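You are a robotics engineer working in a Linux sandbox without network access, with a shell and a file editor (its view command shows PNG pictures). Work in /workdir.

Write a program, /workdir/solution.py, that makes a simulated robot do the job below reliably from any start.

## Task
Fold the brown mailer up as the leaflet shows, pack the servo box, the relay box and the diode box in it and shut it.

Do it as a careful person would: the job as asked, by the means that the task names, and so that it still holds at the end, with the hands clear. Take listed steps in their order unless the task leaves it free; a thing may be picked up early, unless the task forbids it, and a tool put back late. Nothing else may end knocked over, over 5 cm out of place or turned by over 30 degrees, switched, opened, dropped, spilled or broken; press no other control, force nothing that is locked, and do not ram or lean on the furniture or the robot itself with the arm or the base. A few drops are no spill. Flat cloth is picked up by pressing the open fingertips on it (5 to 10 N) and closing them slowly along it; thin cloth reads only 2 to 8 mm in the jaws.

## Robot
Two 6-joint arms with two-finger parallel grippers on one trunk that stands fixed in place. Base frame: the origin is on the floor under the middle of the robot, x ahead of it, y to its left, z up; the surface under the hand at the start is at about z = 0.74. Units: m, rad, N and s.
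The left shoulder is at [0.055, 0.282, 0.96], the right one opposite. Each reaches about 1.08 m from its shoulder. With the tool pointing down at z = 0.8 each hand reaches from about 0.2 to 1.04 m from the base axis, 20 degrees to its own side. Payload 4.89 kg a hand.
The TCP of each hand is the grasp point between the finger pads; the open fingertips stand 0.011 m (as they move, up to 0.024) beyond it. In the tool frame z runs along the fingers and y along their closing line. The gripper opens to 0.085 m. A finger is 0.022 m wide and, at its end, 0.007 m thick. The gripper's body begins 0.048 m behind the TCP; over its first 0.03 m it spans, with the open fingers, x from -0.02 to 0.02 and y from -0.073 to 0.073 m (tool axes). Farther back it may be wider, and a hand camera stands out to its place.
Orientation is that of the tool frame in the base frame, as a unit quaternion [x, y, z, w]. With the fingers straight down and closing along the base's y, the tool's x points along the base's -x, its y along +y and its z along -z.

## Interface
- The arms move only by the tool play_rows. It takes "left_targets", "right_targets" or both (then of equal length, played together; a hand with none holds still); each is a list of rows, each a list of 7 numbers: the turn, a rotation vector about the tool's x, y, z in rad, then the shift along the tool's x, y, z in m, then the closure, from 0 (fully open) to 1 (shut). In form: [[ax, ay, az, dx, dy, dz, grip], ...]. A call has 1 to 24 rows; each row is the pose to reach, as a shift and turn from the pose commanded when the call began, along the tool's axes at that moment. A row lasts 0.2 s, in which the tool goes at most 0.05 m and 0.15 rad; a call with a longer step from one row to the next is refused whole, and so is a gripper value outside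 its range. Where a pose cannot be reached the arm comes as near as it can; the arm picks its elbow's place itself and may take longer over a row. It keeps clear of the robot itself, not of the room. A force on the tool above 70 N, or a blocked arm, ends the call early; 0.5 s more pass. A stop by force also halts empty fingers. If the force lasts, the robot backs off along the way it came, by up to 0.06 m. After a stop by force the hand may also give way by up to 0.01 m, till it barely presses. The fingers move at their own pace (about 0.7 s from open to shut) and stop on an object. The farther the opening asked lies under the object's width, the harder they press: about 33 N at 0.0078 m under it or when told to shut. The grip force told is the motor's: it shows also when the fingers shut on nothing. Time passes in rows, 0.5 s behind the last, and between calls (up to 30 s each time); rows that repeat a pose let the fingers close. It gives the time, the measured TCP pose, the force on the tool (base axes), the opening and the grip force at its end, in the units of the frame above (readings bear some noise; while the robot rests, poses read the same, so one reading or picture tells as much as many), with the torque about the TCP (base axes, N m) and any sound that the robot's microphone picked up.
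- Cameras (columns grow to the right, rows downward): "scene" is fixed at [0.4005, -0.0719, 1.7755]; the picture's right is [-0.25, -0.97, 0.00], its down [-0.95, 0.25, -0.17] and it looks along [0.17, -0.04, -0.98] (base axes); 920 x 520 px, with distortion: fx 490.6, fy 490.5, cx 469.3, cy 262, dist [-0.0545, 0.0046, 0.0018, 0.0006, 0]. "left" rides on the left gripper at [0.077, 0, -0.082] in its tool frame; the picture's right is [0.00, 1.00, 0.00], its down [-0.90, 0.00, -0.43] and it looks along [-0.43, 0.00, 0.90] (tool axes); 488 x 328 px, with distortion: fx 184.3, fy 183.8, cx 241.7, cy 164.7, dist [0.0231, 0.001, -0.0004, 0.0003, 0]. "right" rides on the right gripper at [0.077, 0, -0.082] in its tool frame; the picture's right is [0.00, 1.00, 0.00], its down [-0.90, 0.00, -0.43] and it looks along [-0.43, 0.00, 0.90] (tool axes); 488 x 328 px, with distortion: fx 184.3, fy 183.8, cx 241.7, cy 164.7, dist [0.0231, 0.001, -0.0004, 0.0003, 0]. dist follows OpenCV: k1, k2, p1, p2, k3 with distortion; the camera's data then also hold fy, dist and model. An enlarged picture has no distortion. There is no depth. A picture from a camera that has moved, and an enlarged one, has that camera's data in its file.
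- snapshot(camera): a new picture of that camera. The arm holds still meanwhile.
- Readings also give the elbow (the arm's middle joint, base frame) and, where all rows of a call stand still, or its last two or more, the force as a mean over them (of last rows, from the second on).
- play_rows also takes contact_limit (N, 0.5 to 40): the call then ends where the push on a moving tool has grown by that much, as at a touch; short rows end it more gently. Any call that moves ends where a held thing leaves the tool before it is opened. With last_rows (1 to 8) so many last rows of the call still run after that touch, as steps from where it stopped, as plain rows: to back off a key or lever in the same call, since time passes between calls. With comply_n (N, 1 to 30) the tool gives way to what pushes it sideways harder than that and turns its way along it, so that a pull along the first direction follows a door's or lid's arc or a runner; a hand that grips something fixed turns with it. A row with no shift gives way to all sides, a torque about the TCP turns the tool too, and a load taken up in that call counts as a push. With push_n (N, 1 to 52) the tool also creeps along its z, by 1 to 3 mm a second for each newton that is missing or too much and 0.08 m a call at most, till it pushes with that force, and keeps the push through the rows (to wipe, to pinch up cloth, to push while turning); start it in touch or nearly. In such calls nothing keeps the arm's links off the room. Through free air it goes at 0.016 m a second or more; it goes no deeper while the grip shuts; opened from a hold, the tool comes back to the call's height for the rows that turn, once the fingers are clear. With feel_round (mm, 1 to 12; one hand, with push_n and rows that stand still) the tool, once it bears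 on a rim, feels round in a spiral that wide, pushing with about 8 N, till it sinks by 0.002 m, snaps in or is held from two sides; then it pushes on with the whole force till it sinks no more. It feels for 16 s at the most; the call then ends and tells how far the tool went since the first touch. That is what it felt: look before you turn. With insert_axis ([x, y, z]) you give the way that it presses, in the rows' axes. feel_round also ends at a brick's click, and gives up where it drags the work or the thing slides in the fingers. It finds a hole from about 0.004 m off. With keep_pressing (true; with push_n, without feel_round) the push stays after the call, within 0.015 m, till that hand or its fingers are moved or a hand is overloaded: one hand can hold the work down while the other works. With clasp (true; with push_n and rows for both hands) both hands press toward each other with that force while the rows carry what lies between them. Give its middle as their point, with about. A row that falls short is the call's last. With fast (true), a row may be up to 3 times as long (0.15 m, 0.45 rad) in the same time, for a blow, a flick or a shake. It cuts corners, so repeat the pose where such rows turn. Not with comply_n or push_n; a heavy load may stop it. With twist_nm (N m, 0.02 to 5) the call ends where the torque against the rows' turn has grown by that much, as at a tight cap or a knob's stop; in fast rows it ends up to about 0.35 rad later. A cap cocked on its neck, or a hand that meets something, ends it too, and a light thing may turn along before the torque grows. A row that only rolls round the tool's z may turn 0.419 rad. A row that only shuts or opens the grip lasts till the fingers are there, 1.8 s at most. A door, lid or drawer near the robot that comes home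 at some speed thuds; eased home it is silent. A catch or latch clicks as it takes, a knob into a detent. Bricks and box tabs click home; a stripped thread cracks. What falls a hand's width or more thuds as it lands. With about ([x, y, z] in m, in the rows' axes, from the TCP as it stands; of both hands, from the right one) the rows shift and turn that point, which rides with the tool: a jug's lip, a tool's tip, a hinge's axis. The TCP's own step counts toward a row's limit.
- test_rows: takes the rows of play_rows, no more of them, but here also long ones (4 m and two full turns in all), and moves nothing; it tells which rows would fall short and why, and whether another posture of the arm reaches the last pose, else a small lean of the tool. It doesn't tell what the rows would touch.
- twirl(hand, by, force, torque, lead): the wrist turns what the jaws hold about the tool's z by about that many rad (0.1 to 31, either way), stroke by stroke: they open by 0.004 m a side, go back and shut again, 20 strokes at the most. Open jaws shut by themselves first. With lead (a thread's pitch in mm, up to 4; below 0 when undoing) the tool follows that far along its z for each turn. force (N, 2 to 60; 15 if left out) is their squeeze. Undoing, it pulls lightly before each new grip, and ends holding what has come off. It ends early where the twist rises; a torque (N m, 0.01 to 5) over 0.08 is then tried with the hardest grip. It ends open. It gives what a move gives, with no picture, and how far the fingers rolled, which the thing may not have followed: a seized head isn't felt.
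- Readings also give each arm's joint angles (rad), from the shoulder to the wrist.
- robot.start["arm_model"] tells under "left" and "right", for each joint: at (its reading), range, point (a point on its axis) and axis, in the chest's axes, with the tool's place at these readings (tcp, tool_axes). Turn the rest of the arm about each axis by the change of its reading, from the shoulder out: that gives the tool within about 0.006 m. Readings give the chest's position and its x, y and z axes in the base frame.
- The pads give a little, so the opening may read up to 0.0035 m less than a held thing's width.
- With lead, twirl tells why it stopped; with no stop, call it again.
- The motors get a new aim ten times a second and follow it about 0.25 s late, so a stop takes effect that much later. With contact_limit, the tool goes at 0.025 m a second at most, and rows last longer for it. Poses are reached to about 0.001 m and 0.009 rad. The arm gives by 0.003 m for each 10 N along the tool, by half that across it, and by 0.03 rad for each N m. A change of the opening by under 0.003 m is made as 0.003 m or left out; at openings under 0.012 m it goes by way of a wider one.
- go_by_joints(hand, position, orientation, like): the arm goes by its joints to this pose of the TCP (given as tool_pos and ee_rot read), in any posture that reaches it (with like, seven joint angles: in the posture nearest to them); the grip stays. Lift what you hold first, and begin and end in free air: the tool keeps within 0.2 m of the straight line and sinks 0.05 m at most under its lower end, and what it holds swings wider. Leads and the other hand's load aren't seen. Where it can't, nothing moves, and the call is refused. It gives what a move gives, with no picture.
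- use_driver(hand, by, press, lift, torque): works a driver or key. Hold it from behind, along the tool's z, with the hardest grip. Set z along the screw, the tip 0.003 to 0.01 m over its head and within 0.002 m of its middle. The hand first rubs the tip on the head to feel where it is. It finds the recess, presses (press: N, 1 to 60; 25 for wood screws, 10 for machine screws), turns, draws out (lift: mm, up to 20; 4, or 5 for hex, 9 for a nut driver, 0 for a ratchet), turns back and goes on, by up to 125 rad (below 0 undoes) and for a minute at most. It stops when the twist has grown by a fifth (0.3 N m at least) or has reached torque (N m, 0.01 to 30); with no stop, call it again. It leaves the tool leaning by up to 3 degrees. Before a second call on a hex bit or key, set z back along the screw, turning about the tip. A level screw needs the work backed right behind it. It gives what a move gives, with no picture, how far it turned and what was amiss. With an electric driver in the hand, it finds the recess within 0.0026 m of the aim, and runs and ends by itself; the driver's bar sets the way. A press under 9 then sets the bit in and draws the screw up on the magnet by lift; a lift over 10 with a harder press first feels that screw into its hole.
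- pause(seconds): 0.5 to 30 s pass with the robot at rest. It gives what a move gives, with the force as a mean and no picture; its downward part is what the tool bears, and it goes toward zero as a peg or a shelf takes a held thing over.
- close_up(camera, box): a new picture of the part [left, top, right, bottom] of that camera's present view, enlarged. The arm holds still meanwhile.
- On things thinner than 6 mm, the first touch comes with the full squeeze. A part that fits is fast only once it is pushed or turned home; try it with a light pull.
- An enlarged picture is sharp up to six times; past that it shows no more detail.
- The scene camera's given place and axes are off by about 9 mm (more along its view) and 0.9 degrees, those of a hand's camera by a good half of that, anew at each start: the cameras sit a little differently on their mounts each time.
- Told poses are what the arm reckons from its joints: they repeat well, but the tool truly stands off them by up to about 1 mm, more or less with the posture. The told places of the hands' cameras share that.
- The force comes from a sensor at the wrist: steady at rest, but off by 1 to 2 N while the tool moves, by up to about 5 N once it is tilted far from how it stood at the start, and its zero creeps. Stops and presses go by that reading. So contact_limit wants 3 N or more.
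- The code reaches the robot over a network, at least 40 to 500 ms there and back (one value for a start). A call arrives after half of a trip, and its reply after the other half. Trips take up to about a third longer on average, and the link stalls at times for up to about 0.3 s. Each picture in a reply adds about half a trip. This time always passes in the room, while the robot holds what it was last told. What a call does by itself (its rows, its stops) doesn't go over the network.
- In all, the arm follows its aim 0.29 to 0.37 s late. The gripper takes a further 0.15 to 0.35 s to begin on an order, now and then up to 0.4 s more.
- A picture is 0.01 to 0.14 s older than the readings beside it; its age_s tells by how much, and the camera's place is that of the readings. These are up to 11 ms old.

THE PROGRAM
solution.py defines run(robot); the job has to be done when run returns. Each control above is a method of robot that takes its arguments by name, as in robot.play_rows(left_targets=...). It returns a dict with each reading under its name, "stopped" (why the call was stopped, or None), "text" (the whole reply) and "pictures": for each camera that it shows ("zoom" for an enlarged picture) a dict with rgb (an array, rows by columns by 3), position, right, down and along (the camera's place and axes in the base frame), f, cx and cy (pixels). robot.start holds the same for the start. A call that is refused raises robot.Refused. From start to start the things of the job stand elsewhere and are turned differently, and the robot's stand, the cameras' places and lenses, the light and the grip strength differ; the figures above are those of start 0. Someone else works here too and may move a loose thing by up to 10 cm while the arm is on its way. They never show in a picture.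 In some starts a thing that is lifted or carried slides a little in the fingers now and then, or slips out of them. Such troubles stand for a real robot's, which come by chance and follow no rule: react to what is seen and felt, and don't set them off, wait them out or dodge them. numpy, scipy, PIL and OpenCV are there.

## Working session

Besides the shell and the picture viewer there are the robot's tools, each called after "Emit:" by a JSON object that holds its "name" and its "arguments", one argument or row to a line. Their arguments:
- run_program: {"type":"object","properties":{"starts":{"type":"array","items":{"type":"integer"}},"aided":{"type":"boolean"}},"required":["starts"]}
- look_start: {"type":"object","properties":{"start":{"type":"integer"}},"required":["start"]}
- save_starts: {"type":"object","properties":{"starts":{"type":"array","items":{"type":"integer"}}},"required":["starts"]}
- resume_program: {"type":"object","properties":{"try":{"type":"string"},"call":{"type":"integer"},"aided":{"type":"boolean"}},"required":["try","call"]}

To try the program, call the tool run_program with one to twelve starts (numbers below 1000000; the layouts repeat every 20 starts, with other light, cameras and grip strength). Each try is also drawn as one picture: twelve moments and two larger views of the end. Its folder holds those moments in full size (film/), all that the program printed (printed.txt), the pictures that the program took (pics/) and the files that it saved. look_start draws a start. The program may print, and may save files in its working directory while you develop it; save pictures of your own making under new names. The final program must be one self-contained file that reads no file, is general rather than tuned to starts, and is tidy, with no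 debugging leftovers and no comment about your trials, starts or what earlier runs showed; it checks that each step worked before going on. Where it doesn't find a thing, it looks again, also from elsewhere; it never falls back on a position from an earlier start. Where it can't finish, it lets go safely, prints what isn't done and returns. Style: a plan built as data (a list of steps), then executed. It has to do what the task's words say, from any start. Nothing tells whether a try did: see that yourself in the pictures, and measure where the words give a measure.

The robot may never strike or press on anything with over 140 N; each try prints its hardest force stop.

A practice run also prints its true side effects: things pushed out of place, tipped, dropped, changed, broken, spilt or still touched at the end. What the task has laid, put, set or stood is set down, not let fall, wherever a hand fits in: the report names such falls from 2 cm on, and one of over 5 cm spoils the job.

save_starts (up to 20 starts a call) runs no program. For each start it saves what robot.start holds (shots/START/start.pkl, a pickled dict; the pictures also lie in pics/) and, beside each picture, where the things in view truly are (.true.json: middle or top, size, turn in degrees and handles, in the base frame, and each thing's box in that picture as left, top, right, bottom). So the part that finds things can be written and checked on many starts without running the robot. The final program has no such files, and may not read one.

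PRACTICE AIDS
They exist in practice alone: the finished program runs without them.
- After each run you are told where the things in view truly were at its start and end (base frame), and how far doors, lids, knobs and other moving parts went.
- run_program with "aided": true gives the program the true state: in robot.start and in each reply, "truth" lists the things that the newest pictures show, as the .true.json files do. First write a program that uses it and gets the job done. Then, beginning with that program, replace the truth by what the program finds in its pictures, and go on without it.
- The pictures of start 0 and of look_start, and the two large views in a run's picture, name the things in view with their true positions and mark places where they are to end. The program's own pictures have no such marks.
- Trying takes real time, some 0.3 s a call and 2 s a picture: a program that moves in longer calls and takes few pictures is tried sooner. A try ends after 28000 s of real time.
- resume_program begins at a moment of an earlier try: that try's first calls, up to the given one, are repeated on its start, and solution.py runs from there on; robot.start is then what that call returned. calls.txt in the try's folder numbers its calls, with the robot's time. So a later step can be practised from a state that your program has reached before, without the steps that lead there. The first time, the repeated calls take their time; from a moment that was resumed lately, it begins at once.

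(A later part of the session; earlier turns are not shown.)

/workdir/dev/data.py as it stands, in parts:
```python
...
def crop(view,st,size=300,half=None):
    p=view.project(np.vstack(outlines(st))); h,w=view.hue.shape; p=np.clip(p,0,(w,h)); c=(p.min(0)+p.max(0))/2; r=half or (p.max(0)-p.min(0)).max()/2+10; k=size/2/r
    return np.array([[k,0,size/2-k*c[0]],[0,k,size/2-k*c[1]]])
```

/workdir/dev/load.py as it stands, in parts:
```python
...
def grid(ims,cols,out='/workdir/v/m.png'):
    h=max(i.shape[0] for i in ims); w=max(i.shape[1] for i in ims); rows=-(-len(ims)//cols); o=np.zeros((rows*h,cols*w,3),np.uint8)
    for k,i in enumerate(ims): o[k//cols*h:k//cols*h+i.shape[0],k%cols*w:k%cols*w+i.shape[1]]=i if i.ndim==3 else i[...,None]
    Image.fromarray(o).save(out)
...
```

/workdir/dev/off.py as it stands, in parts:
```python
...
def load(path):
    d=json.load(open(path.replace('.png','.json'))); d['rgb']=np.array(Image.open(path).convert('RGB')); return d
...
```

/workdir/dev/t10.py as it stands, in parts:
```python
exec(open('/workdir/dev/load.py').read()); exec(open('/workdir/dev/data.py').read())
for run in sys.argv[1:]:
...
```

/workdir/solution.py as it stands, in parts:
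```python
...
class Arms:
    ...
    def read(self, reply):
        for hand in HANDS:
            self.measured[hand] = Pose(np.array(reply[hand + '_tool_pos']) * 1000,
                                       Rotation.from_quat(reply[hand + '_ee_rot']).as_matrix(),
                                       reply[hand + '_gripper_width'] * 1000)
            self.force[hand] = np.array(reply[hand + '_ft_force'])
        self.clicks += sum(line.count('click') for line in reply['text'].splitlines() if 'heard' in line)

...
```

View /workdir/v/m.png

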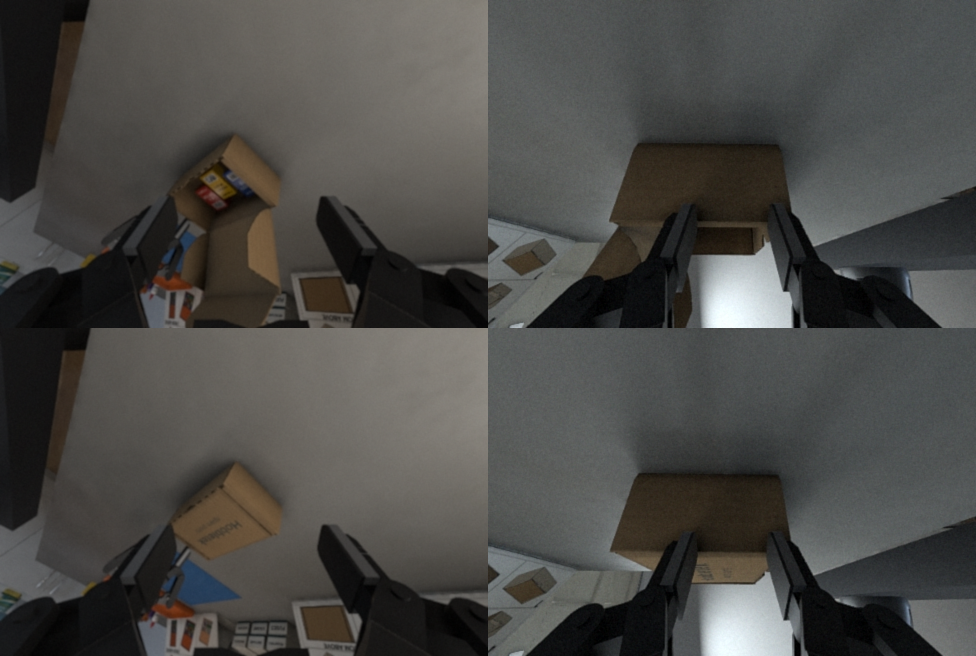

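View /workdir/v/leaf.png

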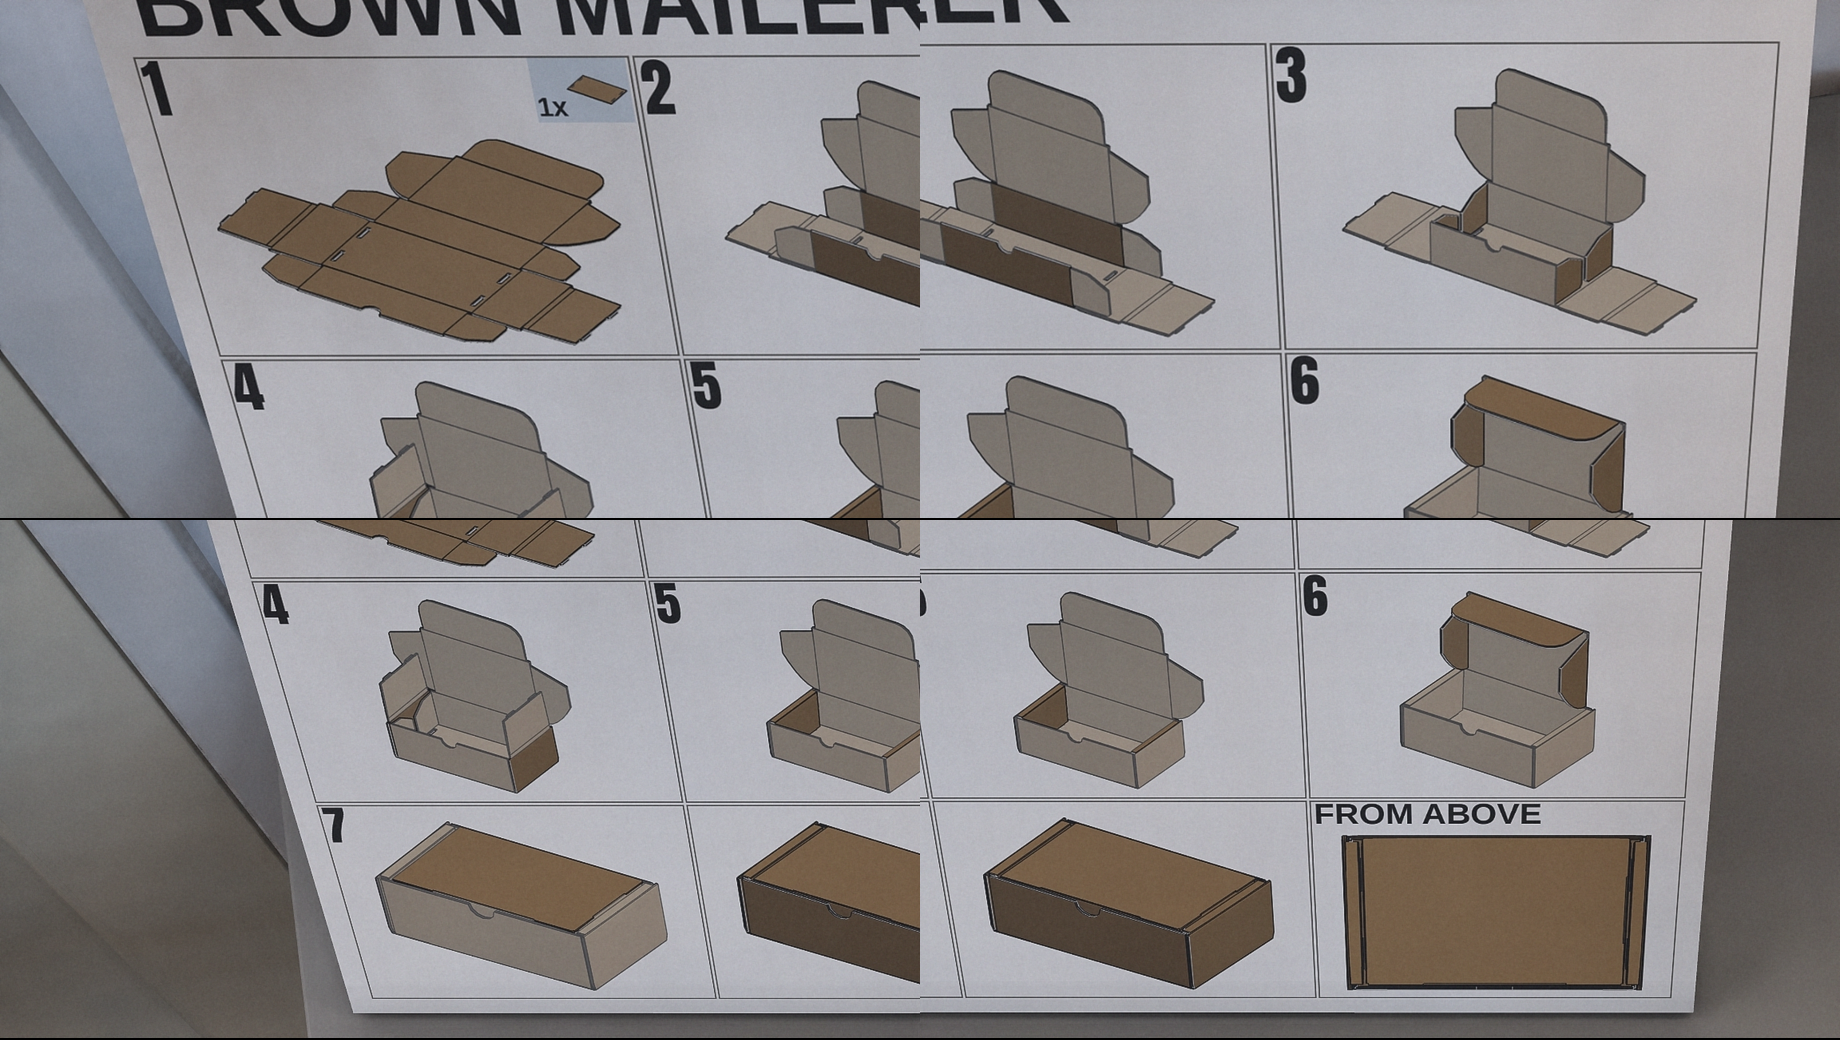

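Emit:
{"name": "run_program", "arguments": {
  "starts": [68,69,71,73,74,75,76,78,79]
}}

```text
start 68: the program ran to its end; ended at 737 s after 384 calls; force stops 0; side effects: none; picture: runs/069_start68/film.png
truly, at the start (base frame, m): brown mailer middle [0.562, 0.087, 0.741], turned -88.0 degrees; servo box middle [0.386, 0.163, 0.75], turned -66.0 degrees; brown mailer inside top [0.566, 0.087, 0.743], turned -88.0 degrees; relay box middle [0.753, -0.094, 0.75], turned -159.0 degrees; diode box middle [0.476, -0.172, 0.75], turned 144.0 degrees; brown mailer left wall top middle [0.556, 0.236, 0.741], turned to 0.0 degrees (shut 90.0, open 0.0); brown mailer left inner wall middle [0.554, 0.268, 0.741], turned to 0.0 degrees (shut 90.0, open 0.0); brown mailer left front ear middle [0.476, 0.192, 0.741], turned to -0.0 degrees (shut 90.0, open 0.0); brown mailer left outer wall middle [0.557, 0.204, 0.741], turned to -0.0 degrees (shut 90.0, open 0.0); brown mailer right inner wall middle [0.57, -0.095, 0.741], turned to 0.0 degrees (shut 90.0, open 0.0); brown mailer right wall top middle [0.569, -0.063, 0.741], turned to 0.0 degrees (shut 90.0, open 0.0); brown mailer left back ear middle [0.639, 0.199, 0.741], turned to 0.0 degrees (shut 90.0, open 0.0); brown mailer right outer wall middle [0.567, -0.031, 0.741], turned to -0.0 degrees (shut 90.0, open 0.0); brown mailer front wall middle [0.48, 0.083, 0.741], turned to 0.0 degrees (shut 90.0, open 0.0); brown mailer right front ear middle [0.485, -0.025, 0.741], turned to -0.0 degrees (shut 90.0, open 0.0); brown mailer right back ear middle [0.648, -0.018, 0.741], turned to 0.0 degrees (shut 90.0, open 0.0)
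truly, at the end (base frame, m): brown mailer middle [0.466, 0.007, 0.741], turned -89.0 degrees; brown mailer left wall top middle [0.465, 0.092, 0.8], turned to 81.4 degrees (shut 90.0, open 0.0); brown mailer right wall top middle [0.467, -0.078, 0.8], turned to 81.2 degrees (shut 90.0, open 0.0); brown mailer right front ear middle [0.437, -0.078, 0.769], turned to 89.5 degrees (shut 90.0, open 0.0); brown mailer left outer wall middle [0.465, 0.096, 0.771], turned to 89.6 degrees (shut 90.0, open 0.0); brown mailer left lid wing middle [0.466, 0.084, 0.777], turned to 91.8 degrees (shut 90.0, open 0.0); brown mailer right outer wall middle [0.467, -0.081, 0.771], turned to 89.6 degrees (shut 90.0, open 0.0); brown mailer left inner wall middle [0.465, 0.089, 0.772], turned to 97.8 degrees (shut 90.0, open 0.0); brown mailer right lid wing middle [0.468, -0.068, 0.777], turned to 95.0 degrees (shut 90.0, open 0.0); brown mailer right inner wall middle [0.467, -0.074, 0.772], turned to 98.0 degrees (shut 90.0, open 0.0); brown mailer lid middle [0.467, 0.007, 0.798], turned to 90.5 degrees (shut 90.0, open 0.0); brown mailer tuck flap middle [0.415, 0.007, 0.771], turned to 89.0 degrees (shut 90.0, open 0.0); brown mailer front wall middle [0.412, 0.007, 0.77], turned to 89.5 degrees (shut 90.0, open 0.0); brown mailer back wall middle [0.52, 0.008, 0.771], turned to 90.8 degrees (shut 90.0, open 0.0)
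truly, parts that move: brown mailer left wall top turns from 90 (shut) to 0 (open) degrees: 0 at the start, -0.9 to 98.5 on the way, 81.4 at the end; brown mailer left inner wall turns from 90 (shut) to 0 (open) degrees: 0 at the start, 0 to 103.9 on the way, 97.8 at the end; brown mailer left front ear turns from 90 (shut) to 0 (open) degrees: -0 at the start, -69.6 to 164.9 on the way, 89.5 at the end; brown mailer left outer wall turns from 90 (shut) to 0 (open) degrees: -0 at the start, -1.4 to 90.4 on the way, 89.6 at the end; brown mailer right inner wall turns from 90 (shut) to 0 (open) degrees: 0 at the start, 0 to 103.1 on the way, 98 at the end; brown mailer right wall top turns from 90 (shut) to 0 (open) degrees: 0 at the start, -1 to 98.8 on the way, 81.2 at the end; brown mailer left back ear turns from 90 (shut) to 0 (open) degrees: 0 at the start, -54.3 to 162.4 on the way, 89.5 at the end; brown mailer right outer wall turns from 90 (shut) to 0 (open) degrees: -0 at the start, -0.9 to 90.4 on the way, 89.6 at the end
The mailer is folded, packed and shut.

start 69: the program ran to its end; ended at 720 s after 414 calls; force stops 0; side effects: none; picture: runs/069_start69/film.png
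truly, at the start (base frame, m): brown mailer middle [0.611, 0.083, 0.741], turned 158.0 degrees; servo box middle [0.578, 0.288, 0.75], turned 180.0 degrees; brown mailer inside top [0.61, 0.079, 0.743], turned 158.0 degrees; relay box middle [0.796, -0.201, 0.75], turned 72.0 degrees; diode box middle [0.353, -0.112, 0.75], turned 4.0 degrees; brown mailer right front ear middle [0.541, 0.199, 0.741], turned to -0.0 degrees (shut 90.0, open 0.0); brown mailer front wall middle [0.642, 0.16, 0.741], turned to 0.0 degrees (shut 90.0, open 0.0); brown mailer right outer wall middle [0.502, 0.127, 0.741], turned to -0.0 degrees (shut 90.0, open 0.0); brown mailer right wall top middle [0.472, 0.139, 0.741], turned to 0.0 degrees (shut 90.0, open 0.0); brown mailer right inner wall middle [0.443, 0.151, 0.741], turned to 0.0 degrees (shut 90.0, open 0.0); brown mailer left lid wing middle [0.64, -0.107, 0.741], turned to 0.0 degrees (shut 90.0, open 0.0); brown mailer left front ear middle [0.743, 0.118, 0.741], turned to -0.0 degrees (shut 90.0, open 0.0); brown mailer tuck flap middle [0.52, -0.141, 0.741], turned to -0.0 degrees (shut 90.0, open 0.0); brown mailer lid middle [0.55, -0.069, 0.741], turned to -0.0 degrees (shut 90.0, open 0.0); brown mailer left back ear middle [0.681, -0.034, 0.741], turned to 0.0 degrees (shut 90.0, open 0.0); brown mailer right back ear middle [0.48, 0.048, 0.741], turned to 0.0 degrees (shut 90.0, open 0.0)
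truly, at the end (base frame, m): brown mailer left wall top middle [0.463, 0.083, 0.8], turned to 81.9 degrees (shut 90.0, open 0.0); brown mailer right wall top middle [0.465, -0.087, 0.8], turned to 80.9 degrees (shut 90.0, open 0.0); brown mailer left outer wall middle [0.463, 0.086, 0.771], turned to 89.6 degrees (shut 90.0, open 0.0); brown mailer right outer wall middle [0.465, -0.091, 0.771], turned to 89.6 degrees (shut 90.0, open 0.0); brown mailer left lid wing middle [0.464, 0.074, 0.776], turned to 91.9 degrees (shut 90.0, open 0.0); brown mailer left inner wall middle [0.463, 0.079, 0.772], turned to 97.3 degrees (shut 90.0, open 0.0); brown mailer right lid wing middle [0.466, -0.078, 0.776], turned to 93.0 degrees (shut 90.0, open 0.0); brown mailer right inner wall middle [0.465, -0.083, 0.772], turned to 98.3 degrees (shut 90.0, open 0.0); brown mailer lid middle [0.465, -0.002, 0.797], turned to 91.3 degrees (shut 90.0, open 0.0); brown mailer front wall middle [0.41, -0.003, 0.77], turned to 89.2 degrees (shut 90.0, open 0.0); brown mailer tuck flap middle [0.413, -0.003, 0.77], turned to 88.3 degrees (shut 90.0, open 0.0); brown mailer back wall middle [0.518, -0.001, 0.771], turned to 91.1 degrees (shut 90.0, open 0.0)
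truly, parts that move: brown mailer right front ear turns from 90 (shut) to 0 (open) degrees: -0 at the start, -62.8 to 165 on the way, 89.5 at the end; brown mailer front wall turns from 90 (shut) to 0 (open) degrees: 0 at the start, 0 to 159.6 on the way, 89.2 at the end; brown mailer right outer wall turns from 90 (shut) to 0 (open) degrees: -0 at the start, -0.4 to 90.4 on the way, 89.6 at the end; brown mailer right wall top turns from 90 (shut) to 0 (open) degrees: 0 at the start, -1 to 98.5 on the way, 80.9 at the end; brown mailer right inner wall turns from 90 (shut) to 0 (open) degrees: 0 at the start, 0 to 106.9 on the way, 98.3 at the end; brown mailer left lid wing turns from 90 (shut) to 0 (open) degrees: 0 at the start, -0.1 to 172 on the way, 91.9 at the end; brown mailer left front ear turns from 90 (shut) to 0 (open) degrees: -0 at the start, -62.8 to 164.9 on the way, 89.5 at the end; brown mailer tuck flap turns from 90 (shut) to 0 (open) degrees: -0 at the start, -0 to 123.8 on the way, 88.3 at the end
The mailer is folded, packed and shut.

start 71: the program ran to its end; ended at 829 s after 444 calls; force stops 0; side effects: none; picture: runs/069_start71/film.png
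truly, at the start (base frame, m): brown mailer middle [0.632, 0.024, 0.741], turned -101.0 degrees; servo box middle [0.496, 0.204, 0.75], turned -12.0 degrees; brown mailer inside top [0.636, 0.023, 0.743], turned -101.0 degrees; relay box middle [0.52, -0.228, 0.75], turned -67.0 degrees; diode box middle [0.819, -0.196, 0.75], turned 76.0 degrees; brown mailer left front ear middle [0.574, 0.147, 0.741], turned to -0.0 degrees (shut 90.0, open 0.0); brown mailer left wall top middle [0.662, 0.171, 0.741], turned to 0.0 degrees (shut 90.0, open 0.0); brown mailer left outer wall middle [0.655, 0.139, 0.741], turned to -0.0 degrees (shut 90.0, open 0.0); brown mailer left inner wall middle [0.668, 0.202, 0.741], turned to 0.0 degrees (shut 90.0, open 0.0); brown mailer front wall middle [0.551, 0.04, 0.741], turned to 0.0 degrees (shut 90.0, open 0.0); brown mailer right inner wall middle [0.597, -0.154, 0.741], turned to 0.0 degrees (shut 90.0, open 0.0); brown mailer right wall top middle [0.603, -0.123, 0.741], turned to 0.0 degrees (shut 90.0, open 0.0); brown mailer left back ear middle [0.734, 0.115, 0.741], turned to 0.0 degrees (shut 90.0, open 0.0); brown mailer right outer wall middle [0.609, -0.091, 0.741], turned to -0.0 degrees (shut 90.0, open 0.0); brown mailer right front ear middle [0.531, -0.066, 0.741], turned to -0.0 degrees (shut 90.0, open 0.0); brown mailer right back ear middle [0.691, -0.098, 0.741], turned to 0.0 degrees (shut 90.0, open 0.0)
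truly, at the end (base frame, m): brown mailer left wall top middle [0.473, 0.074, 0.8], turned to 81.0 degrees (shut 90.0, open 0.0); brown mailer right wall top middle [0.477, -0.096, 0.8], turned to 81.3 degrees (shut 90.0, open 0.0); brown mailer left front ear middle [0.442, 0.074, 0.769], turned to 89.5 degrees (shut 90.0, open 0.0); brown mailer left outer wall middle [0.473, 0.078, 0.771], turned to 89.6 degrees (shut 90.0, open 0.0); brown mailer left lid wing middle [0.474, 0.065, 0.776], turned to 92.2 degrees (shut 90.0, open 0.0); brown mailer left inner wall middle [0.473, 0.071, 0.772], turned to 98.2 degrees (shut 90.0, open 0.0); brown mailer right outer wall middle [0.477, -0.099, 0.771], turned to 89.6 degrees (shut 90.0, open 0.0); brown mailer right lid wing middle [0.478, -0.087, 0.776], turned to 91.9 degrees (shut 90.0, open 0.0); brown mailer right inner wall middle [0.477, -0.092, 0.772], turned to 97.9 degrees (shut 90.0, open 0.0); brown mailer lid middle [0.476, -0.011, 0.798], turned to 91.5 degrees (shut 90.0, open 0.0); brown mailer tuck flap middle [0.424, -0.012, 0.77], turned to 88.0 degrees (shut 90.0, open 0.0); brown mailer front wall middle [0.421, -0.012, 0.77], turned to 89.8 degrees (shut 90.0, open 0.0); brown mailer back wall middle [0.528, -0.009, 0.771], turned to 90.6 degrees (shut 90.0, open 0.0)
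truly, parts that move: brown mailer left front ear turns from 90 (shut) to 0 (open) degrees: -0 at the start, -76.1 to 167.7 on the way, 89.5 at the end; brown mailer left wall top turns from 90 (shut) to 0 (open) degrees: 0 at the start, -0.8 to 99.2 on the way, 81 at the end; brown mailer left outer wall turns from 90 (shut) to 0 (open) degrees: -0 at the start, -1.7 to 90.5 on the way, 89.6 at the end; brown mailer left inner wall turns from 90 (shut) to 0 (open) degrees: 0 at the start, 0 to 101.3 on the way, 98.2 at the end; brown mailer front wall turns from 90 (shut) to 0 (open) degrees: 0 at the start, 0 to 162.8 on the way, 89.8 at the end; brown mailer right inner wall turns from 90 (shut) to 0 (open) degrees: 0 at the start, 0 to 100.2 on the way, 97.9 at the end; brown mailer right wall top turns from 90 (shut) to 0 (open) degrees: 0 at the start, -1.1 to 98 on the way, 81.3 at the end; brown mailer left back ear turns from 90 (shut) to 0 (open) degrees: 0 at the start, -45.4 to 161.7 on the way, 89.5 at the end
Trouble in "set the relay box aside": stopped in row 11 (right hand): the held thing left the tool; the commanded pose is now the measured one
Trouble in "set the servo box aside": stopped in row 14 (right hand): the held thing left the tool; the commanded pose is now the measured one
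The mailer is folded, packed and shut.

start 73: the program ran to its end; ended at 832 s after 419 calls; force stops 0; side effects: none; picture: runs/069_start73/film.png
truly, at the start (base frame, m): brown mailer middle [0.629, -0.02, 0.741], turned 64.0 degrees; servo box middle [0.608, 0.172, 0.75], turned -138.0 degrees; brown mailer inside top [0.625, -0.018, 0.743], turned 64.0 degrees; relay box middle [0.642, -0.253, 0.75], turned 63.0 degrees; diode box middle [0.747, -0.285, 0.75], turned 119.0 degrees; brown mailer left inner wall middle [0.548, -0.183, 0.741], turned to 0.0 degrees (shut 90.0, open 0.0); brown mailer left wall top middle [0.562, -0.154, 0.741], turned to 0.0 degrees (shut 90.0, open 0.0); brown mailer left front ear middle [0.654, -0.153, 0.741], turned to -0.0 degrees (shut 90.0, open 0.0); brown mailer left outer wall middle [0.577, -0.125, 0.741], turned to -0.0 degrees (shut 90.0, open 0.0); brown mailer right lid wing middle [0.524, 0.141, 0.741], turned to 0.0 degrees (shut 90.0, open 0.0); brown mailer left back ear middle [0.507, -0.081, 0.741], turned to 0.0 degrees (shut 90.0, open 0.0); brown mailer right back ear middle [0.603, 0.114, 0.741], turned to 0.0 degrees (shut 90.0, open 0.0); brown mailer front wall middle [0.703, -0.056, 0.741], turned to 0.0 degrees (shut 90.0, open 0.0); brown mailer lid middle [0.481, 0.053, 0.741], turned to -0.0 degrees (shut 90.0, open 0.0); brown mailer tuck flap middle [0.411, 0.087, 0.741], turned to -0.0 degrees (shut 90.0, open 0.0); brown mailer back wall middle [0.554, 0.017, 0.741], turned to -0.0 degrees (shut 90.0, open 0.0)
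truly, at the end (base frame, m): brown mailer left wall top middle [0.471, 0.051, 0.8], turned to 81.1 degrees (shut 90.0, open 0.0); brown mailer right wall top middle [0.476, -0.12, 0.8], turned to 81.0 degrees (shut 90.0, open 0.0); brown mailer left front ear middle [0.441, 0.05, 0.769], turned to 89.5 degrees (shut 90.0, open 0.0); brown mailer left outer wall middle [0.471, 0.054, 0.771], turned to 89.6 degrees (shut 90.0, open 0.0); brown mailer right outer wall middle [0.476, -0.123, 0.771], turned to 89.6 degrees (shut 90.0, open 0.0); brown mailer left lid wing middle [0.472, 0.041, 0.777], turned to 92.7 degrees (shut 90.0, open 0.0); brown mailer right lid wing middle [0.477, -0.11, 0.777], turned to 93.4 degrees (shut 90.0, open 0.0); brown mailer left inner wall middle [0.471, 0.047, 0.772], turned to 98.1 degrees (shut 90.0, open 0.0); brown mailer right inner wall middle [0.476, -0.116, 0.772], turned to 98.2 degrees (shut 90.0, open 0.0); brown mailer lid middle [0.475, -0.035, 0.798], turned to 90.6 degrees (shut 90.0, open 0.0); brown mailer tuck flap middle [0.422, -0.036, 0.772], turned to 88.9 degrees (shut 90.0, open 0.0); brown mailer front wall middle [0.419, -0.036, 0.77], turned to 89.8 degrees (shut 90.0, open 0.0); brown mailer back wall middle [0.527, -0.033, 0.771], turned to 90.5 degrees (shut 90.0, open 0.0)
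truly, parts that move: brown mailer left inner wall turns from 90 (shut) to 0 (open) degrees: 0 at the start, 0 to 101.5 on the way, 98.1 at the end; brown mailer left wall top turns from 90 (shut) to 0 (open) degrees: 0 at the start, -1.2 to 98 on the way, 81.1 at the end; brown mailer left front ear turns from 90 (shut) to 0 (open) degrees: -0 at the start, -71.2 to 164.7 on the way, 89.5 at the end; brown mailer left outer wall turns from 90 (shut) to 0 (open) degrees: -0 at the start, -1.4 to 90.4 on the way, 89.6 at the end; brown mailer right lid wing turns from 90 (shut) to 0 (open) degrees: 0 at the start, 0 to 172 on the way, 93.4 at the end; brown mailer left back ear turns from 90 (shut) to 0 (open) degrees: 0 at the start, -65.7 to 162.6 on the way, 89.5 at the end; brown mailer right back ear turns from 90 (shut) to 0 (open) degrees: 0 at the start, -65.7 to 162.5 on the way, 89.5 at the end; brown mailer front wall turns from 90 (shut) to 0 (open) degrees: 0 at the start, 0 to 161.7 on the way, 89.8 at the end
The mailer is folded, packed and shut.

start 74: the program ran to its end; ended at 791 s after 421 calls; force stops 0; side effects: none; picture: runs/069_start74/film.png
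truly, at the start (base frame, m): brown mailer middle [0.578, -0.123, 0.741], turned 17.0 degrees; servo box middle [0.767, 0.105, 0.75], turned 171.0 degrees; brown mailer inside top [0.577, -0.119, 0.743], turned 17.0 degrees; relay box middle [0.53, -0.31, 0.75], turned -80.0 degrees; diode box middle [0.785, -0.28, 0.75], turned 160.0 degrees; brown mailer right lid wing middle [0.624, 0.063, 0.741], turned to 0.0 degrees (shut 90.0, open 0.0); brown mailer lid middle [0.531, 0.034, 0.741], turned to -0.0 degrees (shut 90.0, open 0.0); brown mailer tuck flap middle [0.508, 0.109, 0.741], turned to -0.0 degrees (shut 90.0, open 0.0); brown mailer right back ear middle [0.659, -0.013, 0.741], turned to 0.0 degrees (shut 90.0, open 0.0); brown mailer back wall middle [0.554, -0.044, 0.741], turned to -0.0 degrees (shut 90.0, open 0.0); brown mailer left lid wing middle [0.437, 0.006, 0.741], turned to 0.0 degrees (shut 90.0, open 0.0); brown mailer right outer wall middle [0.691, -0.089, 0.741], turned to -0.0 degrees (shut 90.0, open 0.0); brown mailer right wall top middle [0.722, -0.08, 0.741], turned to 0.0 degrees (shut 90.0, open 0.0); brown mailer right inner wall middle [0.752, -0.07, 0.741], turned to 0.0 degrees (shut 90.0, open 0.0); brown mailer left back ear middle [0.451, -0.077, 0.741], turned to 0.0 degrees (shut 90.0, open 0.0); brown mailer front wall middle [0.602, -0.202, 0.741], turned to 0.0 degrees (shut 90.0, open 0.0)
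truly, at the end (base frame, m): brown mailer middle [0.467, -0.002, 0.741], turned -89.0 degrees; brown mailer left wall top middle [0.464, 0.084, 0.8], turned to 81.5 degrees (shut 90.0, open 0.0); brown mailer right wall top middle [0.469, -0.087, 0.8], turned to 80.4 degrees (shut 90.0, open 0.0); brown mailer left front ear middle [0.434, 0.083, 0.769], turned to 89.5 degrees (shut 90.0, open 0.0); brown mailer left outer wall middle [0.464, 0.087, 0.771], turned to 89.6 degrees (shut 90.0, open 0.0); brown mailer right outer wall middle [0.469, -0.09, 0.771], turned to 89.6 degrees (shut 90.0, open 0.0); brown mailer left lid wing middle [0.466, 0.074, 0.777], turned to 92.8 degrees (shut 90.0, open 0.0); brown mailer right lid wing middle [0.469, -0.078, 0.777], turned to 91.8 degrees (shut 90.0, open 0.0); brown mailer left inner wall middle [0.465, 0.08, 0.772], turned to 97.7 degrees (shut 90.0, open 0.0); brown mailer right inner wall middle [0.468, -0.083, 0.772], turned to 98.8 degrees (shut 90.0, open 0.0); brown mailer lid middle [0.468, -0.002, 0.798], turned to 90.8 degrees (shut 90.0, open 0.0); brown mailer tuck flap middle [0.415, -0.003, 0.772], turned to 88.8 degrees (shut 90.0, open 0.0); brown mailer front wall middle [0.412, -0.003, 0.77], turned to 89.8 degrees (shut 90.0, open 0.0); brown mailer back wall middle [0.52, 0.0, 0.771], turned to 90.6 degrees (shut 90.0, open 0.0)
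truly, parts that move: brown mailer right lid wing turns from 90 (shut) to 0 (open) degrees: 0 at the start, 0 to 172 on the way, 91.8 at the end; brown mailer lid turns from 90 (shut) to 0 (open) degrees: -0 at the start, -23.5 to 90.8 on the way, 90.8 at the end; brown mailer tuck flap turns from 90 (shut) to 0 (open) degrees: -0 at the start, -0 to 109.9 on the way, 88.8 at the end; brown mailer right back ear turns from 90 (shut) to 0 (open) degrees: 0 at the start, -61.1 to 162.7 on the way, 89.5 at the end; brown mailer back wall turns from 90 (shut) to 0 (open) degrees: -0 at the start, -0 to 159.1 on the way, 90.6 at the end; brown mailer left lid wing turns from 90 (shut) to 0 (open) degrees: 0 at the start, -0.1 to 172 on the way, 92.8 at the end; brown mailer right outer wall turns from 90 (shut) to 0 (open) degrees: -0 at the start, -0.4 to 90.4 on the way, 89.6 at the end; brown mailer right wall top turns from 90 (shut) to 0 (open) degrees: 0 at the start, -1.1 to 98.5 on the way, 80.4 at the end
The mailer is folded, packed and shut.

start 75: the program ran to its end; ended at 747 s after 417 calls; force stops 0; side effects: none; picture: runs/069_start75/film.png
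truly, at the start (base frame, m): brown mailer middle [0.525, 0.1, 0.741], turned -150.0 degrees; servo box middle [0.587, 0.298, 0.75], turned -105.0 degrees; brown mailer inside top [0.527, 0.097, 0.743], turned -150.0 degrees; relay box middle [0.511, -0.24, 0.75], turned 94.0 degrees; diode box middle [0.711, -0.204, 0.75], turned 97.0 degrees; brown mailer left front ear middle [0.579, 0.225, 0.741], turned to -0.0 degrees (shut 90.0, open 0.0); brown mailer front wall middle [0.484, 0.172, 0.741], turned to 0.0 degrees (shut 90.0, open 0.0); brown mailer left outer wall middle [0.627, 0.158, 0.741], turned to -0.0 degrees (shut 90.0, open 0.0); brown mailer left wall top middle [0.655, 0.174, 0.741], turned to 0.0 degrees (shut 90.0, open 0.0); brown mailer left inner wall middle [0.683, 0.19, 0.741], turned to 0.0 degrees (shut 90.0, open 0.0); brown mailer tuck flap middle [0.646, -0.11, 0.741], turned to -0.0 degrees (shut 90.0, open 0.0); brown mailer right lid wing middle [0.522, -0.092, 0.741], turned to 0.0 degrees (shut 90.0, open 0.0); brown mailer left back ear middle [0.66, 0.083, 0.741], turned to 0.0 degrees (shut 90.0, open 0.0); brown mailer right front ear middle [0.39, 0.117, 0.741], turned to -0.0 degrees (shut 90.0, open 0.0); brown mailer lid middle [0.607, -0.043, 0.741], turned to -0.0 degrees (shut 90.0, open 0.0); brown mailer back wall middle [0.567, 0.028, 0.741], turned to -0.0 degrees (shut 90.0, open 0.0)
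truly, at the end (base frame, m): brown mailer middle [0.469, 0.0, 0.741], turned -90.0 degrees; brown mailer left wall top middle [0.468, 0.086, 0.8], turned to 83.4 degrees (shut 90.0, open 0.0); brown mailer right wall top middle [0.469, -0.085, 0.8], turned to 82.2 degrees (shut 90.0, open 0.0); brown mailer left front ear middle [0.438, 0.085, 0.769], turned to 89.5 degrees (shut 90.0, open 0.0); brown mailer left outer wall middle [0.468, 0.089, 0.771], turned to 89.6 degrees (shut 90.0, open 0.0); brown mailer right outer wall middle [0.469, -0.088, 0.771], turned to 89.6 degrees (shut 90.0, open 0.0); brown mailer left lid wing middle [0.469, 0.077, 0.777], turned to 91.6 degrees (shut 90.0, open 0.0); brown mailer right lid wing middle [0.469, -0.075, 0.777], turned to 93.1 degrees (shut 90.0, open 0.0); brown mailer right inner wall middle [0.469, -0.081, 0.772], turned to 97.0 degrees (shut 90.0, open 0.0); brown mailer left inner wall middle [0.468, 0.082, 0.772], turned to 95.9 degrees (shut 90.0, open 0.0); brown mailer lid middle [0.469, 0.0, 0.799], turned to 90.1 degrees (shut 90.0, open 0.0); brown mailer tuck flap middle [0.417, 0.0, 0.772], turned to 89.5 degrees (shut 90.0, open 0.0); brown mailer front wall middle [0.414, 0.0, 0.77], turned to 89.5 degrees (shut 90.0, open 0.0); brown mailer back wall middle [0.522, 0.001, 0.771], turned to 90.9 degrees (shut 90.0, open 0.0)
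truly, parts that move: brown mailer left front ear turns from 90 (shut) to 0 (open) degrees: -0 at the start, -68.8 to 164.5 on the way, 89.5 at the end; brown mailer front wall turns from 90 (shut) to 0 (open) degrees: 0 at the start, 0 to 161.4 on the way, 89.5 at the end; brown mailer left outer wall turns from 90 (shut) to 0 (open) degrees: -0 at the start, -1.5 to 90.4 on the way, 89.6 at the end; brown mailer left wall top turns from 90 (shut) to 0 (open) degrees: 0 at the start, -0.9 to 98.1 on the way, 83.4 at the end; brown mailer left inner wall turns from 90 (shut) to 0 (open) degrees: 0 at the start, 0 to 100 on the way, 95.9 at the end; brown mailer tuck flap turns from 90 (shut) to 0 (open) degrees: -0 at the start, -0 to 107.3 on the way, 89.5 at the end; brown mailer right lid wing turns from 90 (shut) to 0 (open) degrees: 0 at the start, -0.5 to 172 on the way, 93.1 at the end; brown mailer left back ear turns from 90 (shut) to 0 (open) degrees: 0 at the start, -54.5 to 159.6 on the way, 89.5 at the end
The mailer is folded, packed and shut.

start 76: the program ran to its end; ended at 745 s after 408 calls; force stops 0; side effects: none; picture: runs/069_start76/film.png
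truly, at the start (base frame, m): brown mailer middle [0.403, -0.027, 0.741], turned -130.0 degrees; servo box middle [0.584, 0.199, 0.75], turned -93.0 degrees; brown mailer inside top [0.406, -0.029, 0.743], turned -130.0 degrees; relay box middle [0.402, -0.273, 0.75], turned 152.0 degrees; diode box middle [0.574, -0.308, 0.75], turned 114.0 degrees; brown mailer left inner wall middle [0.519, 0.114, 0.741], turned to 0.0 degrees (shut 90.0, open 0.0); brown mailer left wall top middle [0.498, 0.089, 0.741], turned to 0.0 degrees (shut 90.0, open 0.0); brown mailer left back ear middle [0.535, 0.005, 0.741], turned to 0.0 degrees (shut 90.0, open 0.0); mailer leaflet middle [0.839, -0.036, 0.873], turned -69.0 degrees; brown mailer left outer wall middle [0.478, 0.064, 0.741], turned to -0.0 degrees (shut 90.0, open 0.0); brown mailer left lid wing middle [0.593, -0.056, 0.741], turned to 0.0 degrees (shut 90.0, open 0.0); brown mailer left front ear middle [0.409, 0.109, 0.741], turned to -0.0 degrees (shut 90.0, open 0.0); brown mailer back wall middle [0.467, -0.079, 0.741], turned to -0.0 degrees (shut 90.0, open 0.0); brown mailer lid middle [0.53, -0.131, 0.741], turned to -0.0 degrees (shut 90.0, open 0.0); brown mailer tuck flap middle [0.59, -0.181, 0.741], turned to -0.0 degrees (shut 90.0, open 0.0); brown mailer front wall middle [0.339, 0.026, 0.741], turned to 0.0 degrees (shut 90.0, open 0.0)
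truly, at the end (base frame, m): brown mailer left wall top middle [0.412, -0.01, 0.8], turned to 81.1 degrees (shut 90.0, open 0.0); brown mailer right wall top middle [0.415, -0.181, 0.8], turned to 80.6 degrees (shut 90.0, open 0.0); brown mailer left front ear middle [0.381, -0.011, 0.769], turned to 89.5 degrees (shut 90.0, open 0.0); brown mailer left outer wall middle [0.412, -0.007, 0.771], turned to 89.6 degrees (shut 90.0, open 0.0); brown mailer left lid wing middle [0.413, -0.019, 0.777], turned to 92.1 degrees (shut 90.0, open 0.0); brown mailer right outer wall middle [0.415, -0.184, 0.771], turned to 89.6 degrees (shut 90.0, open 0.0); brown mailer left inner wall middle [0.412, -0.014, 0.772], turned to 98.1 degrees (shut 90.0, open 0.0); brown mailer right lid wing middle [0.415, -0.171, 0.777], turned to 94.0 degrees (shut 90.0, open 0.0); brown mailer right inner wall middle [0.415, -0.177, 0.772], turned to 98.6 degrees (shut 90.0, open 0.0); brown mailer lid middle [0.414, -0.096, 0.798], turned to 90.4 degrees (shut 90.0, open 0.0); brown mailer tuck flap middle [0.362, -0.097, 0.772], turned to 89.1 degrees (shut 90.0, open 0.0); brown mailer front wall middle [0.359, -0.097, 0.77], turned to 89.7 degrees (shut 90.0, open 0.0); brown mailer back wall middle [0.467, -0.095, 0.771], turned to 90.7 degrees (shut 90.0, open 0.0)
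truly, parts that move: brown mailer left inner wall turns from 90 (shut) to 0 (open) degrees: 0 at the start, 0 to 102 on the way, 98.1 at the end; brown mailer left wall top turns from 90 (shut) to 0 (open) degrees: 0 at the start, -0.8 to 97.9 on the way, 81.1 at the end; brown mailer left back ear turns from 90 (shut) to 0 (open) degrees: 0 at the start, -44.8 to 160.9 on the way, 89.5 at the end; brown mailer left outer wall turns from 90 (shut) to 0 (open) degrees: -0 at the start, -1.1 to 90.5 on the way, 89.6 at the end; brown mailer left lid wing turns from 90 (shut) to 0 (open) degrees: 0 at the start, 0 to 172 on the way, 92.1 at the end; brown mailer left front ear turns from 90 (shut) to 0 (open) degrees: -0 at the start, -75.3 to 165.9 on the way, 89.5 at the end; brown mailer back wall turns from 90 (shut) to 0 (open) degrees: -0 at the start, -0 to 154.3 on the way, 90.7 at the end; brown mailer lid turns from 90 (shut) to 0 (open) degrees: -0 at the start, -22.8 to 90.4 on the way, 90.4 at the end
The mailer is folded, packed and shut.

start 78: the program ran to its end; ended at 802 s after 437 calls; force stops 1, the hardest at 70 N; side effects: none; picture: runs/069_start78/film.png
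truly, at the start (base frame, m): brown mailer middle [0.464, -0.025, 0.741], turned 48.0 degrees; servo box middle [0.501, 0.22, 0.75], turned 53.0 degrees; brown mailer inside top [0.461, -0.022, 0.743], turned 48.0 degrees; relay box middle [0.645, -0.159, 0.75], turned -121.0 degrees; diode box middle [0.646, -0.267, 0.75], turned -83.0 degrees; brown mailer right inner wall middle [0.585, 0.111, 0.741], turned to 0.0 degrees (shut 90.0, open 0.0); brown mailer right wall top middle [0.564, 0.087, 0.741], turned to 0.0 degrees (shut 90.0, open 0.0); brown mailer right outer wall middle [0.542, 0.063, 0.741], turned to -0.0 degrees (shut 90.0, open 0.0); brown mailer right back ear middle [0.476, 0.111, 0.741], turned to 0.0 degrees (shut 90.0, open 0.0); brown mailer right front ear middle [0.597, 0.002, 0.741], turned to -0.0 degrees (shut 90.0, open 0.0); resistor carton middle [0.977, -0.336, 0.8], turned -92.0 degrees; switch carton middle [0.975, -0.418, 0.8], turned -90.0 degrees; brown mailer left front ear middle [0.453, -0.16, 0.741], turned to -0.0 degrees (shut 90.0, open 0.0); mailer leaflet middle [0.849, -0.037, 0.873], turned -93.0 degrees; brown mailer right lid wing middle [0.406, 0.159, 0.741], turned to 0.0 degrees (shut 90.0, open 0.0); fuse carton middle [0.975, -0.333, 0.76], turned -92.0 degrees
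truly, at the end (base frame, m): brown mailer left wall top middle [0.441, 0.078, 0.8], turned to 82.0 degrees (shut 90.0, open 0.0); brown mailer right wall top middle [0.444, -0.093, 0.8], turned to 80.3 degrees (shut 90.0, open 0.0); brown mailer left front ear middle [0.411, 0.077, 0.769], turned to 89.5 degrees (shut 90.0, open 0.0); brown mailer right front ear middle [0.413, -0.093, 0.769], turned to 89.5 degrees (shut 90.0, open 0.0); brown mailer left outer wall middle [0.441, 0.081, 0.771], turned to 89.6 degrees (shut 90.0, open 0.0); brown mailer left lid wing middle [0.442, 0.069, 0.778], turned to 92.2 degrees (shut 90.0, open 0.0); brown mailer right outer wall middle [0.444, -0.096, 0.771], turned to 89.6 degrees (shut 90.0, open 0.0); brown mailer right lid wing middle [0.444, -0.083, 0.778], turned to 93.0 degrees (shut 90.0, open 0.0); brown mailer left inner wall middle [0.441, 0.074, 0.772], turned to 97.2 degrees (shut 90.0, open 0.0); brown mailer right inner wall middle [0.444, -0.089, 0.772], turned to 98.9 degrees (shut 90.0, open 0.0); brown mailer lid middle [0.443, -0.007, 0.799], turned to 89.9 degrees (shut 90.0, open 0.0); brown mailer tuck flap middle [0.391, -0.008, 0.772], turned to 89.6 degrees (shut 90.0, open 0.0); brown mailer front wall middle [0.388, -0.008, 0.77], turned to 89.5 degrees (shut 90.0, open 0.0); brown mailer back wall middle [0.496, -0.007, 0.771], turned to 90.9 degrees (shut 90.0, open 0.0)
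truly, parts that move: brown mailer right inner wall turns from 90 (shut) to 0 (open) degrees: 0 at the start, 0 to 100.9 on the way, 98.9 at the end; brown mailer right wall top turns from 90 (shut) to 0 (open) degrees: 0 at the start, -1.1 to 98.1 on the way, 80.3 at the end; brown mailer right outer wall turns from 90 (shut) to 0 (open) degrees: -0 at the start, -0.4 to 90.4 on the way, 89.6 at the end; brown mailer right back ear turns from 90 (shut) to 0 (open) degrees: 0 at the start, -45.4 to 163.1 on the way, 89.5 at the end; brown mailer right front ear turns from 90 (shut) to 0 (open) degrees: -0 at the start, -70 to 165.3 on the way, 89.5 at the end; brown mailer left front ear turns from 90 (shut) to 0 (open) degrees: -0 at the start, -70 to 164.9 on the way, 89.5 at the end; brown mailer right lid wing turns from 90 (shut) to 0 (open) degrees: 0 at the start, 0 to 172 on the way, 93 at the end; brown mailer left inner wall turns from 90 (shut) to 0 (open) degrees: 0 at the start, 0 to 100.1 on the way, 97.2 at the end
Trouble in "raise the front wall": stopped in row 3 (left hand): the force on the tool passed its limit at 70 N (the readings are from after the stop); the commanded pose is now the measured one
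The mailer is folded, packed and shut.

start 79: the program ran to its end; ended at 712 s after 393 calls; force stops 0; side effects: none; picture: runs/069_start79/film.png
truly, at the start (base frame, m): brown mailer middle [0.603, -0.008, 0.741], turned -56.0 degrees; servo box middle [0.465, 0.24, 0.75], turned -37.0 degrees; brown mailer inside top [0.606, -0.005, 0.743], turned -56.0 degrees; relay box middle [0.533, -0.202, 0.75], turned -83.0 degrees; diode box middle [0.838, -0.121, 0.75], turned 112.0 degrees; brown mailer right front ear middle [0.597, -0.143, 0.741], turned to -0.0 degrees (shut 90.0, open 0.0); brown mailer right inner wall middle [0.705, -0.157, 0.741], turned to 0.0 degrees (shut 90.0, open 0.0); brown mailer right wall top middle [0.687, -0.131, 0.741], turned to 0.0 degrees (shut 90.0, open 0.0); brown mailer right outer wall middle [0.669, -0.104, 0.741], turned to -0.0 degrees (shut 90.0, open 0.0); brown mailer left inner wall middle [0.5, 0.142, 0.741], turned to 0.0 degrees (shut 90.0, open 0.0); brown mailer left wall top middle [0.518, 0.116, 0.741], turned to 0.0 degrees (shut 90.0, open 0.0); brown mailer left back ear middle [0.608, 0.128, 0.741], turned to 0.0 degrees (shut 90.0, open 0.0); brown mailer left outer wall middle [0.536, 0.089, 0.741], turned to -0.0 degrees (shut 90.0, open 0.0); brown mailer front wall middle [0.534, -0.054, 0.741], turned to 0.0 degrees (shut 90.0, open 0.0); brown mailer left lid wing middle [0.683, 0.167, 0.741], turned to 0.0 degrees (shut 90.0, open 0.0); brown mailer left front ear middle [0.474, 0.036, 0.741], turned to -0.0 degrees (shut 90.0, open 0.0)
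truly, at the end (base frame, m): brown mailer left wall top middle [0.461, 0.086, 0.8], turned to 82.7 degrees (shut 90.0, open 0.0); brown mailer right wall top middle [0.466, -0.084, 0.8], turned to 81.3 degrees (shut 90.0, open 0.0); brown mailer left outer wall middle [0.461, 0.089, 0.771], turned to 89.6 degrees (shut 90.0, open 0.0); brown mailer right outer wall middle [0.466, -0.088, 0.771], turned to 89.6 degrees (shut 90.0, open 0.0); brown mailer left lid wing middle [0.462, 0.076, 0.777], turned to 94.4 degrees (shut 90.0, open 0.0); brown mailer right lid wing middle [0.466, -0.076, 0.777], turned to 91.6 degrees (shut 90.0, open 0.0); brown mailer left inner wall middle [0.461, 0.082, 0.772], turned to 96.6 degrees (shut 90.0, open 0.0); brown mailer right inner wall middle [0.466, -0.081, 0.772], turned to 97.9 degrees (shut 90.0, open 0.0); brown mailer lid middle [0.464, 0.001, 0.798], turned to 90.7 degrees (shut 90.0, open 0.0); brown mailer tuck flap middle [0.412, -0.001, 0.771], turned to 88.9 degrees (shut 90.0, open 0.0); brown mailer front wall middle [0.409, -0.001, 0.77], turned to 89.5 degrees (shut 90.0, open 0.0); brown mailer back wall middle [0.517, 0.002, 0.771], turned to 90.9 degrees (shut 90.0, open 0.0)
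truly, parts that move: brown mailer right front ear turns from 90 (shut) to 0 (open) degrees: -0 at the start, -74.3 to 165.7 on the way, 89.5 at the end; brown mailer right inner wall turns from 90 (shut) to 0 (open) degrees: 0 at the start, 0 to 104.2 on the way, 97.9 at the end; brown mailer right wall top turns from 90 (shut) to 0 (open) degrees: 0 at the start, -1.1 to 98 on the way, 81.3 at the end; brown mailer right outer wall turns from 90 (shut) to 0 (open) degrees: -0 at the start, -0.2 to 90.4 on the way, 89.6 at the end; brown mailer left inner wall turns from 90 (shut) to 0 (open) degrees: 0 at the start, 0 to 104 on the way, 96.6 at the end; brown mailer left wall top turns from 90 (shut) to 0 (open) degrees: 0 at the start, -0.8 to 98.3 on the way, 82.7 at the end; brown mailer left back ear turns from 90 (shut) to 0 (open) degrees: 0 at the start, -64.2 to 160.8 on the way, 89.5 at the end; brown mailer left outer wall turns from 90 (shut) to 0 (open) degrees: -0 at the start, -1.1 to 90.4 on the way, 89.6 at the end
Trouble in "set the diode box aside": stopped in row 19 (right hand): the held thing left the tool; the commanded pose is now the measured one
The mailer is folded, packed and shut.
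```

```bash
cd /workdir && cmp solution.py solution_068.py && python3 - <<'EOF'
exec(open('/workdir/dev/load.py').read())
ims=[]
for r in sorted(glob.glob('/workdir/runs/069_*')):
    fs=sorted(glob.glob(r+'/pics/*_left.png'),key=lambda f:int(os.path.basename(f).split('_')[0]))
    for f in (fs[-2],fs[-1]):
        im=np.array(Image.open(f).convert('RGB').crop((130,100,330,290)).resize((240,228))); cv2.putText(im,r[-2:],(5,20),0,0.7,(255,255,0),2); ims.append(im)
grid(ims,6)
EOF
```

```text
(no output)
```

View /workdir/v/m.png

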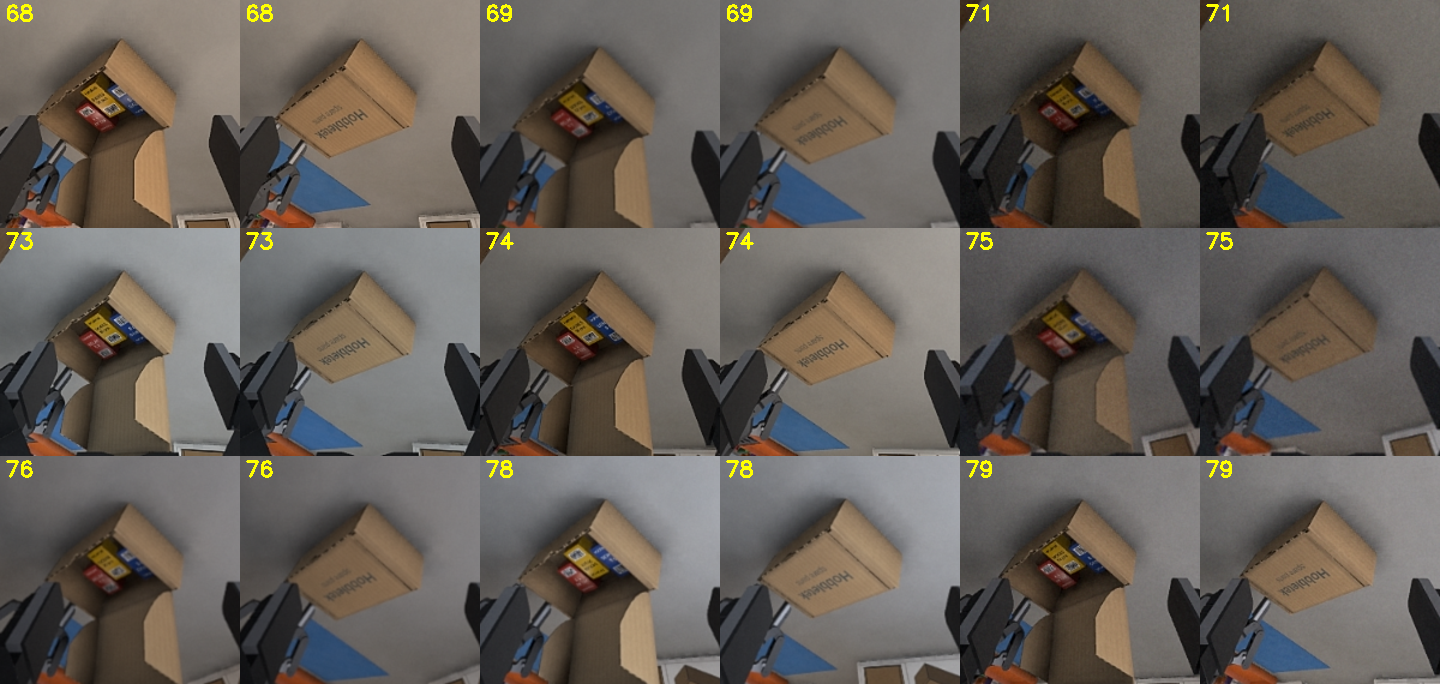

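```bash
cd /workdir && grep -nE "truth|pickle|open\(|debug|TODO|OPT|log\(|print\(" solution.py | cut -c1-140; grep -nE "#.*(start|run|tri(al|ed))" solution.py; awk 'length>120' solution.py | wc -l; cmp solution.py runs/069_start79/solution.py && echo same as tested
```

```text
341:        dy, dx = np.gradient(np.log(self.brightness + 0.1))
402:def footprint(state):
412:    return footprint(flat_blank(*GRID[75, 75, :2], yaw))[:151, :151]
575:    own = ndimage.binary_dilation(footprint(state), iterations=5)
580:        shade = np.log(cv2.GaussianBlur(view.brightness, (0, 0), 1.2) + 0.05)
583:        free |= ndimage.binary_propagation(footprint(state) > 0, mask=plain)
1443:        print(f'Trouble in "{step.words}": {trouble}')
1464:            print('Not done:', '; '.join(step.words for step in PLAN[index:]))
1466:    print('The mailer is folded, packed and shut.')
0
same as tested
```

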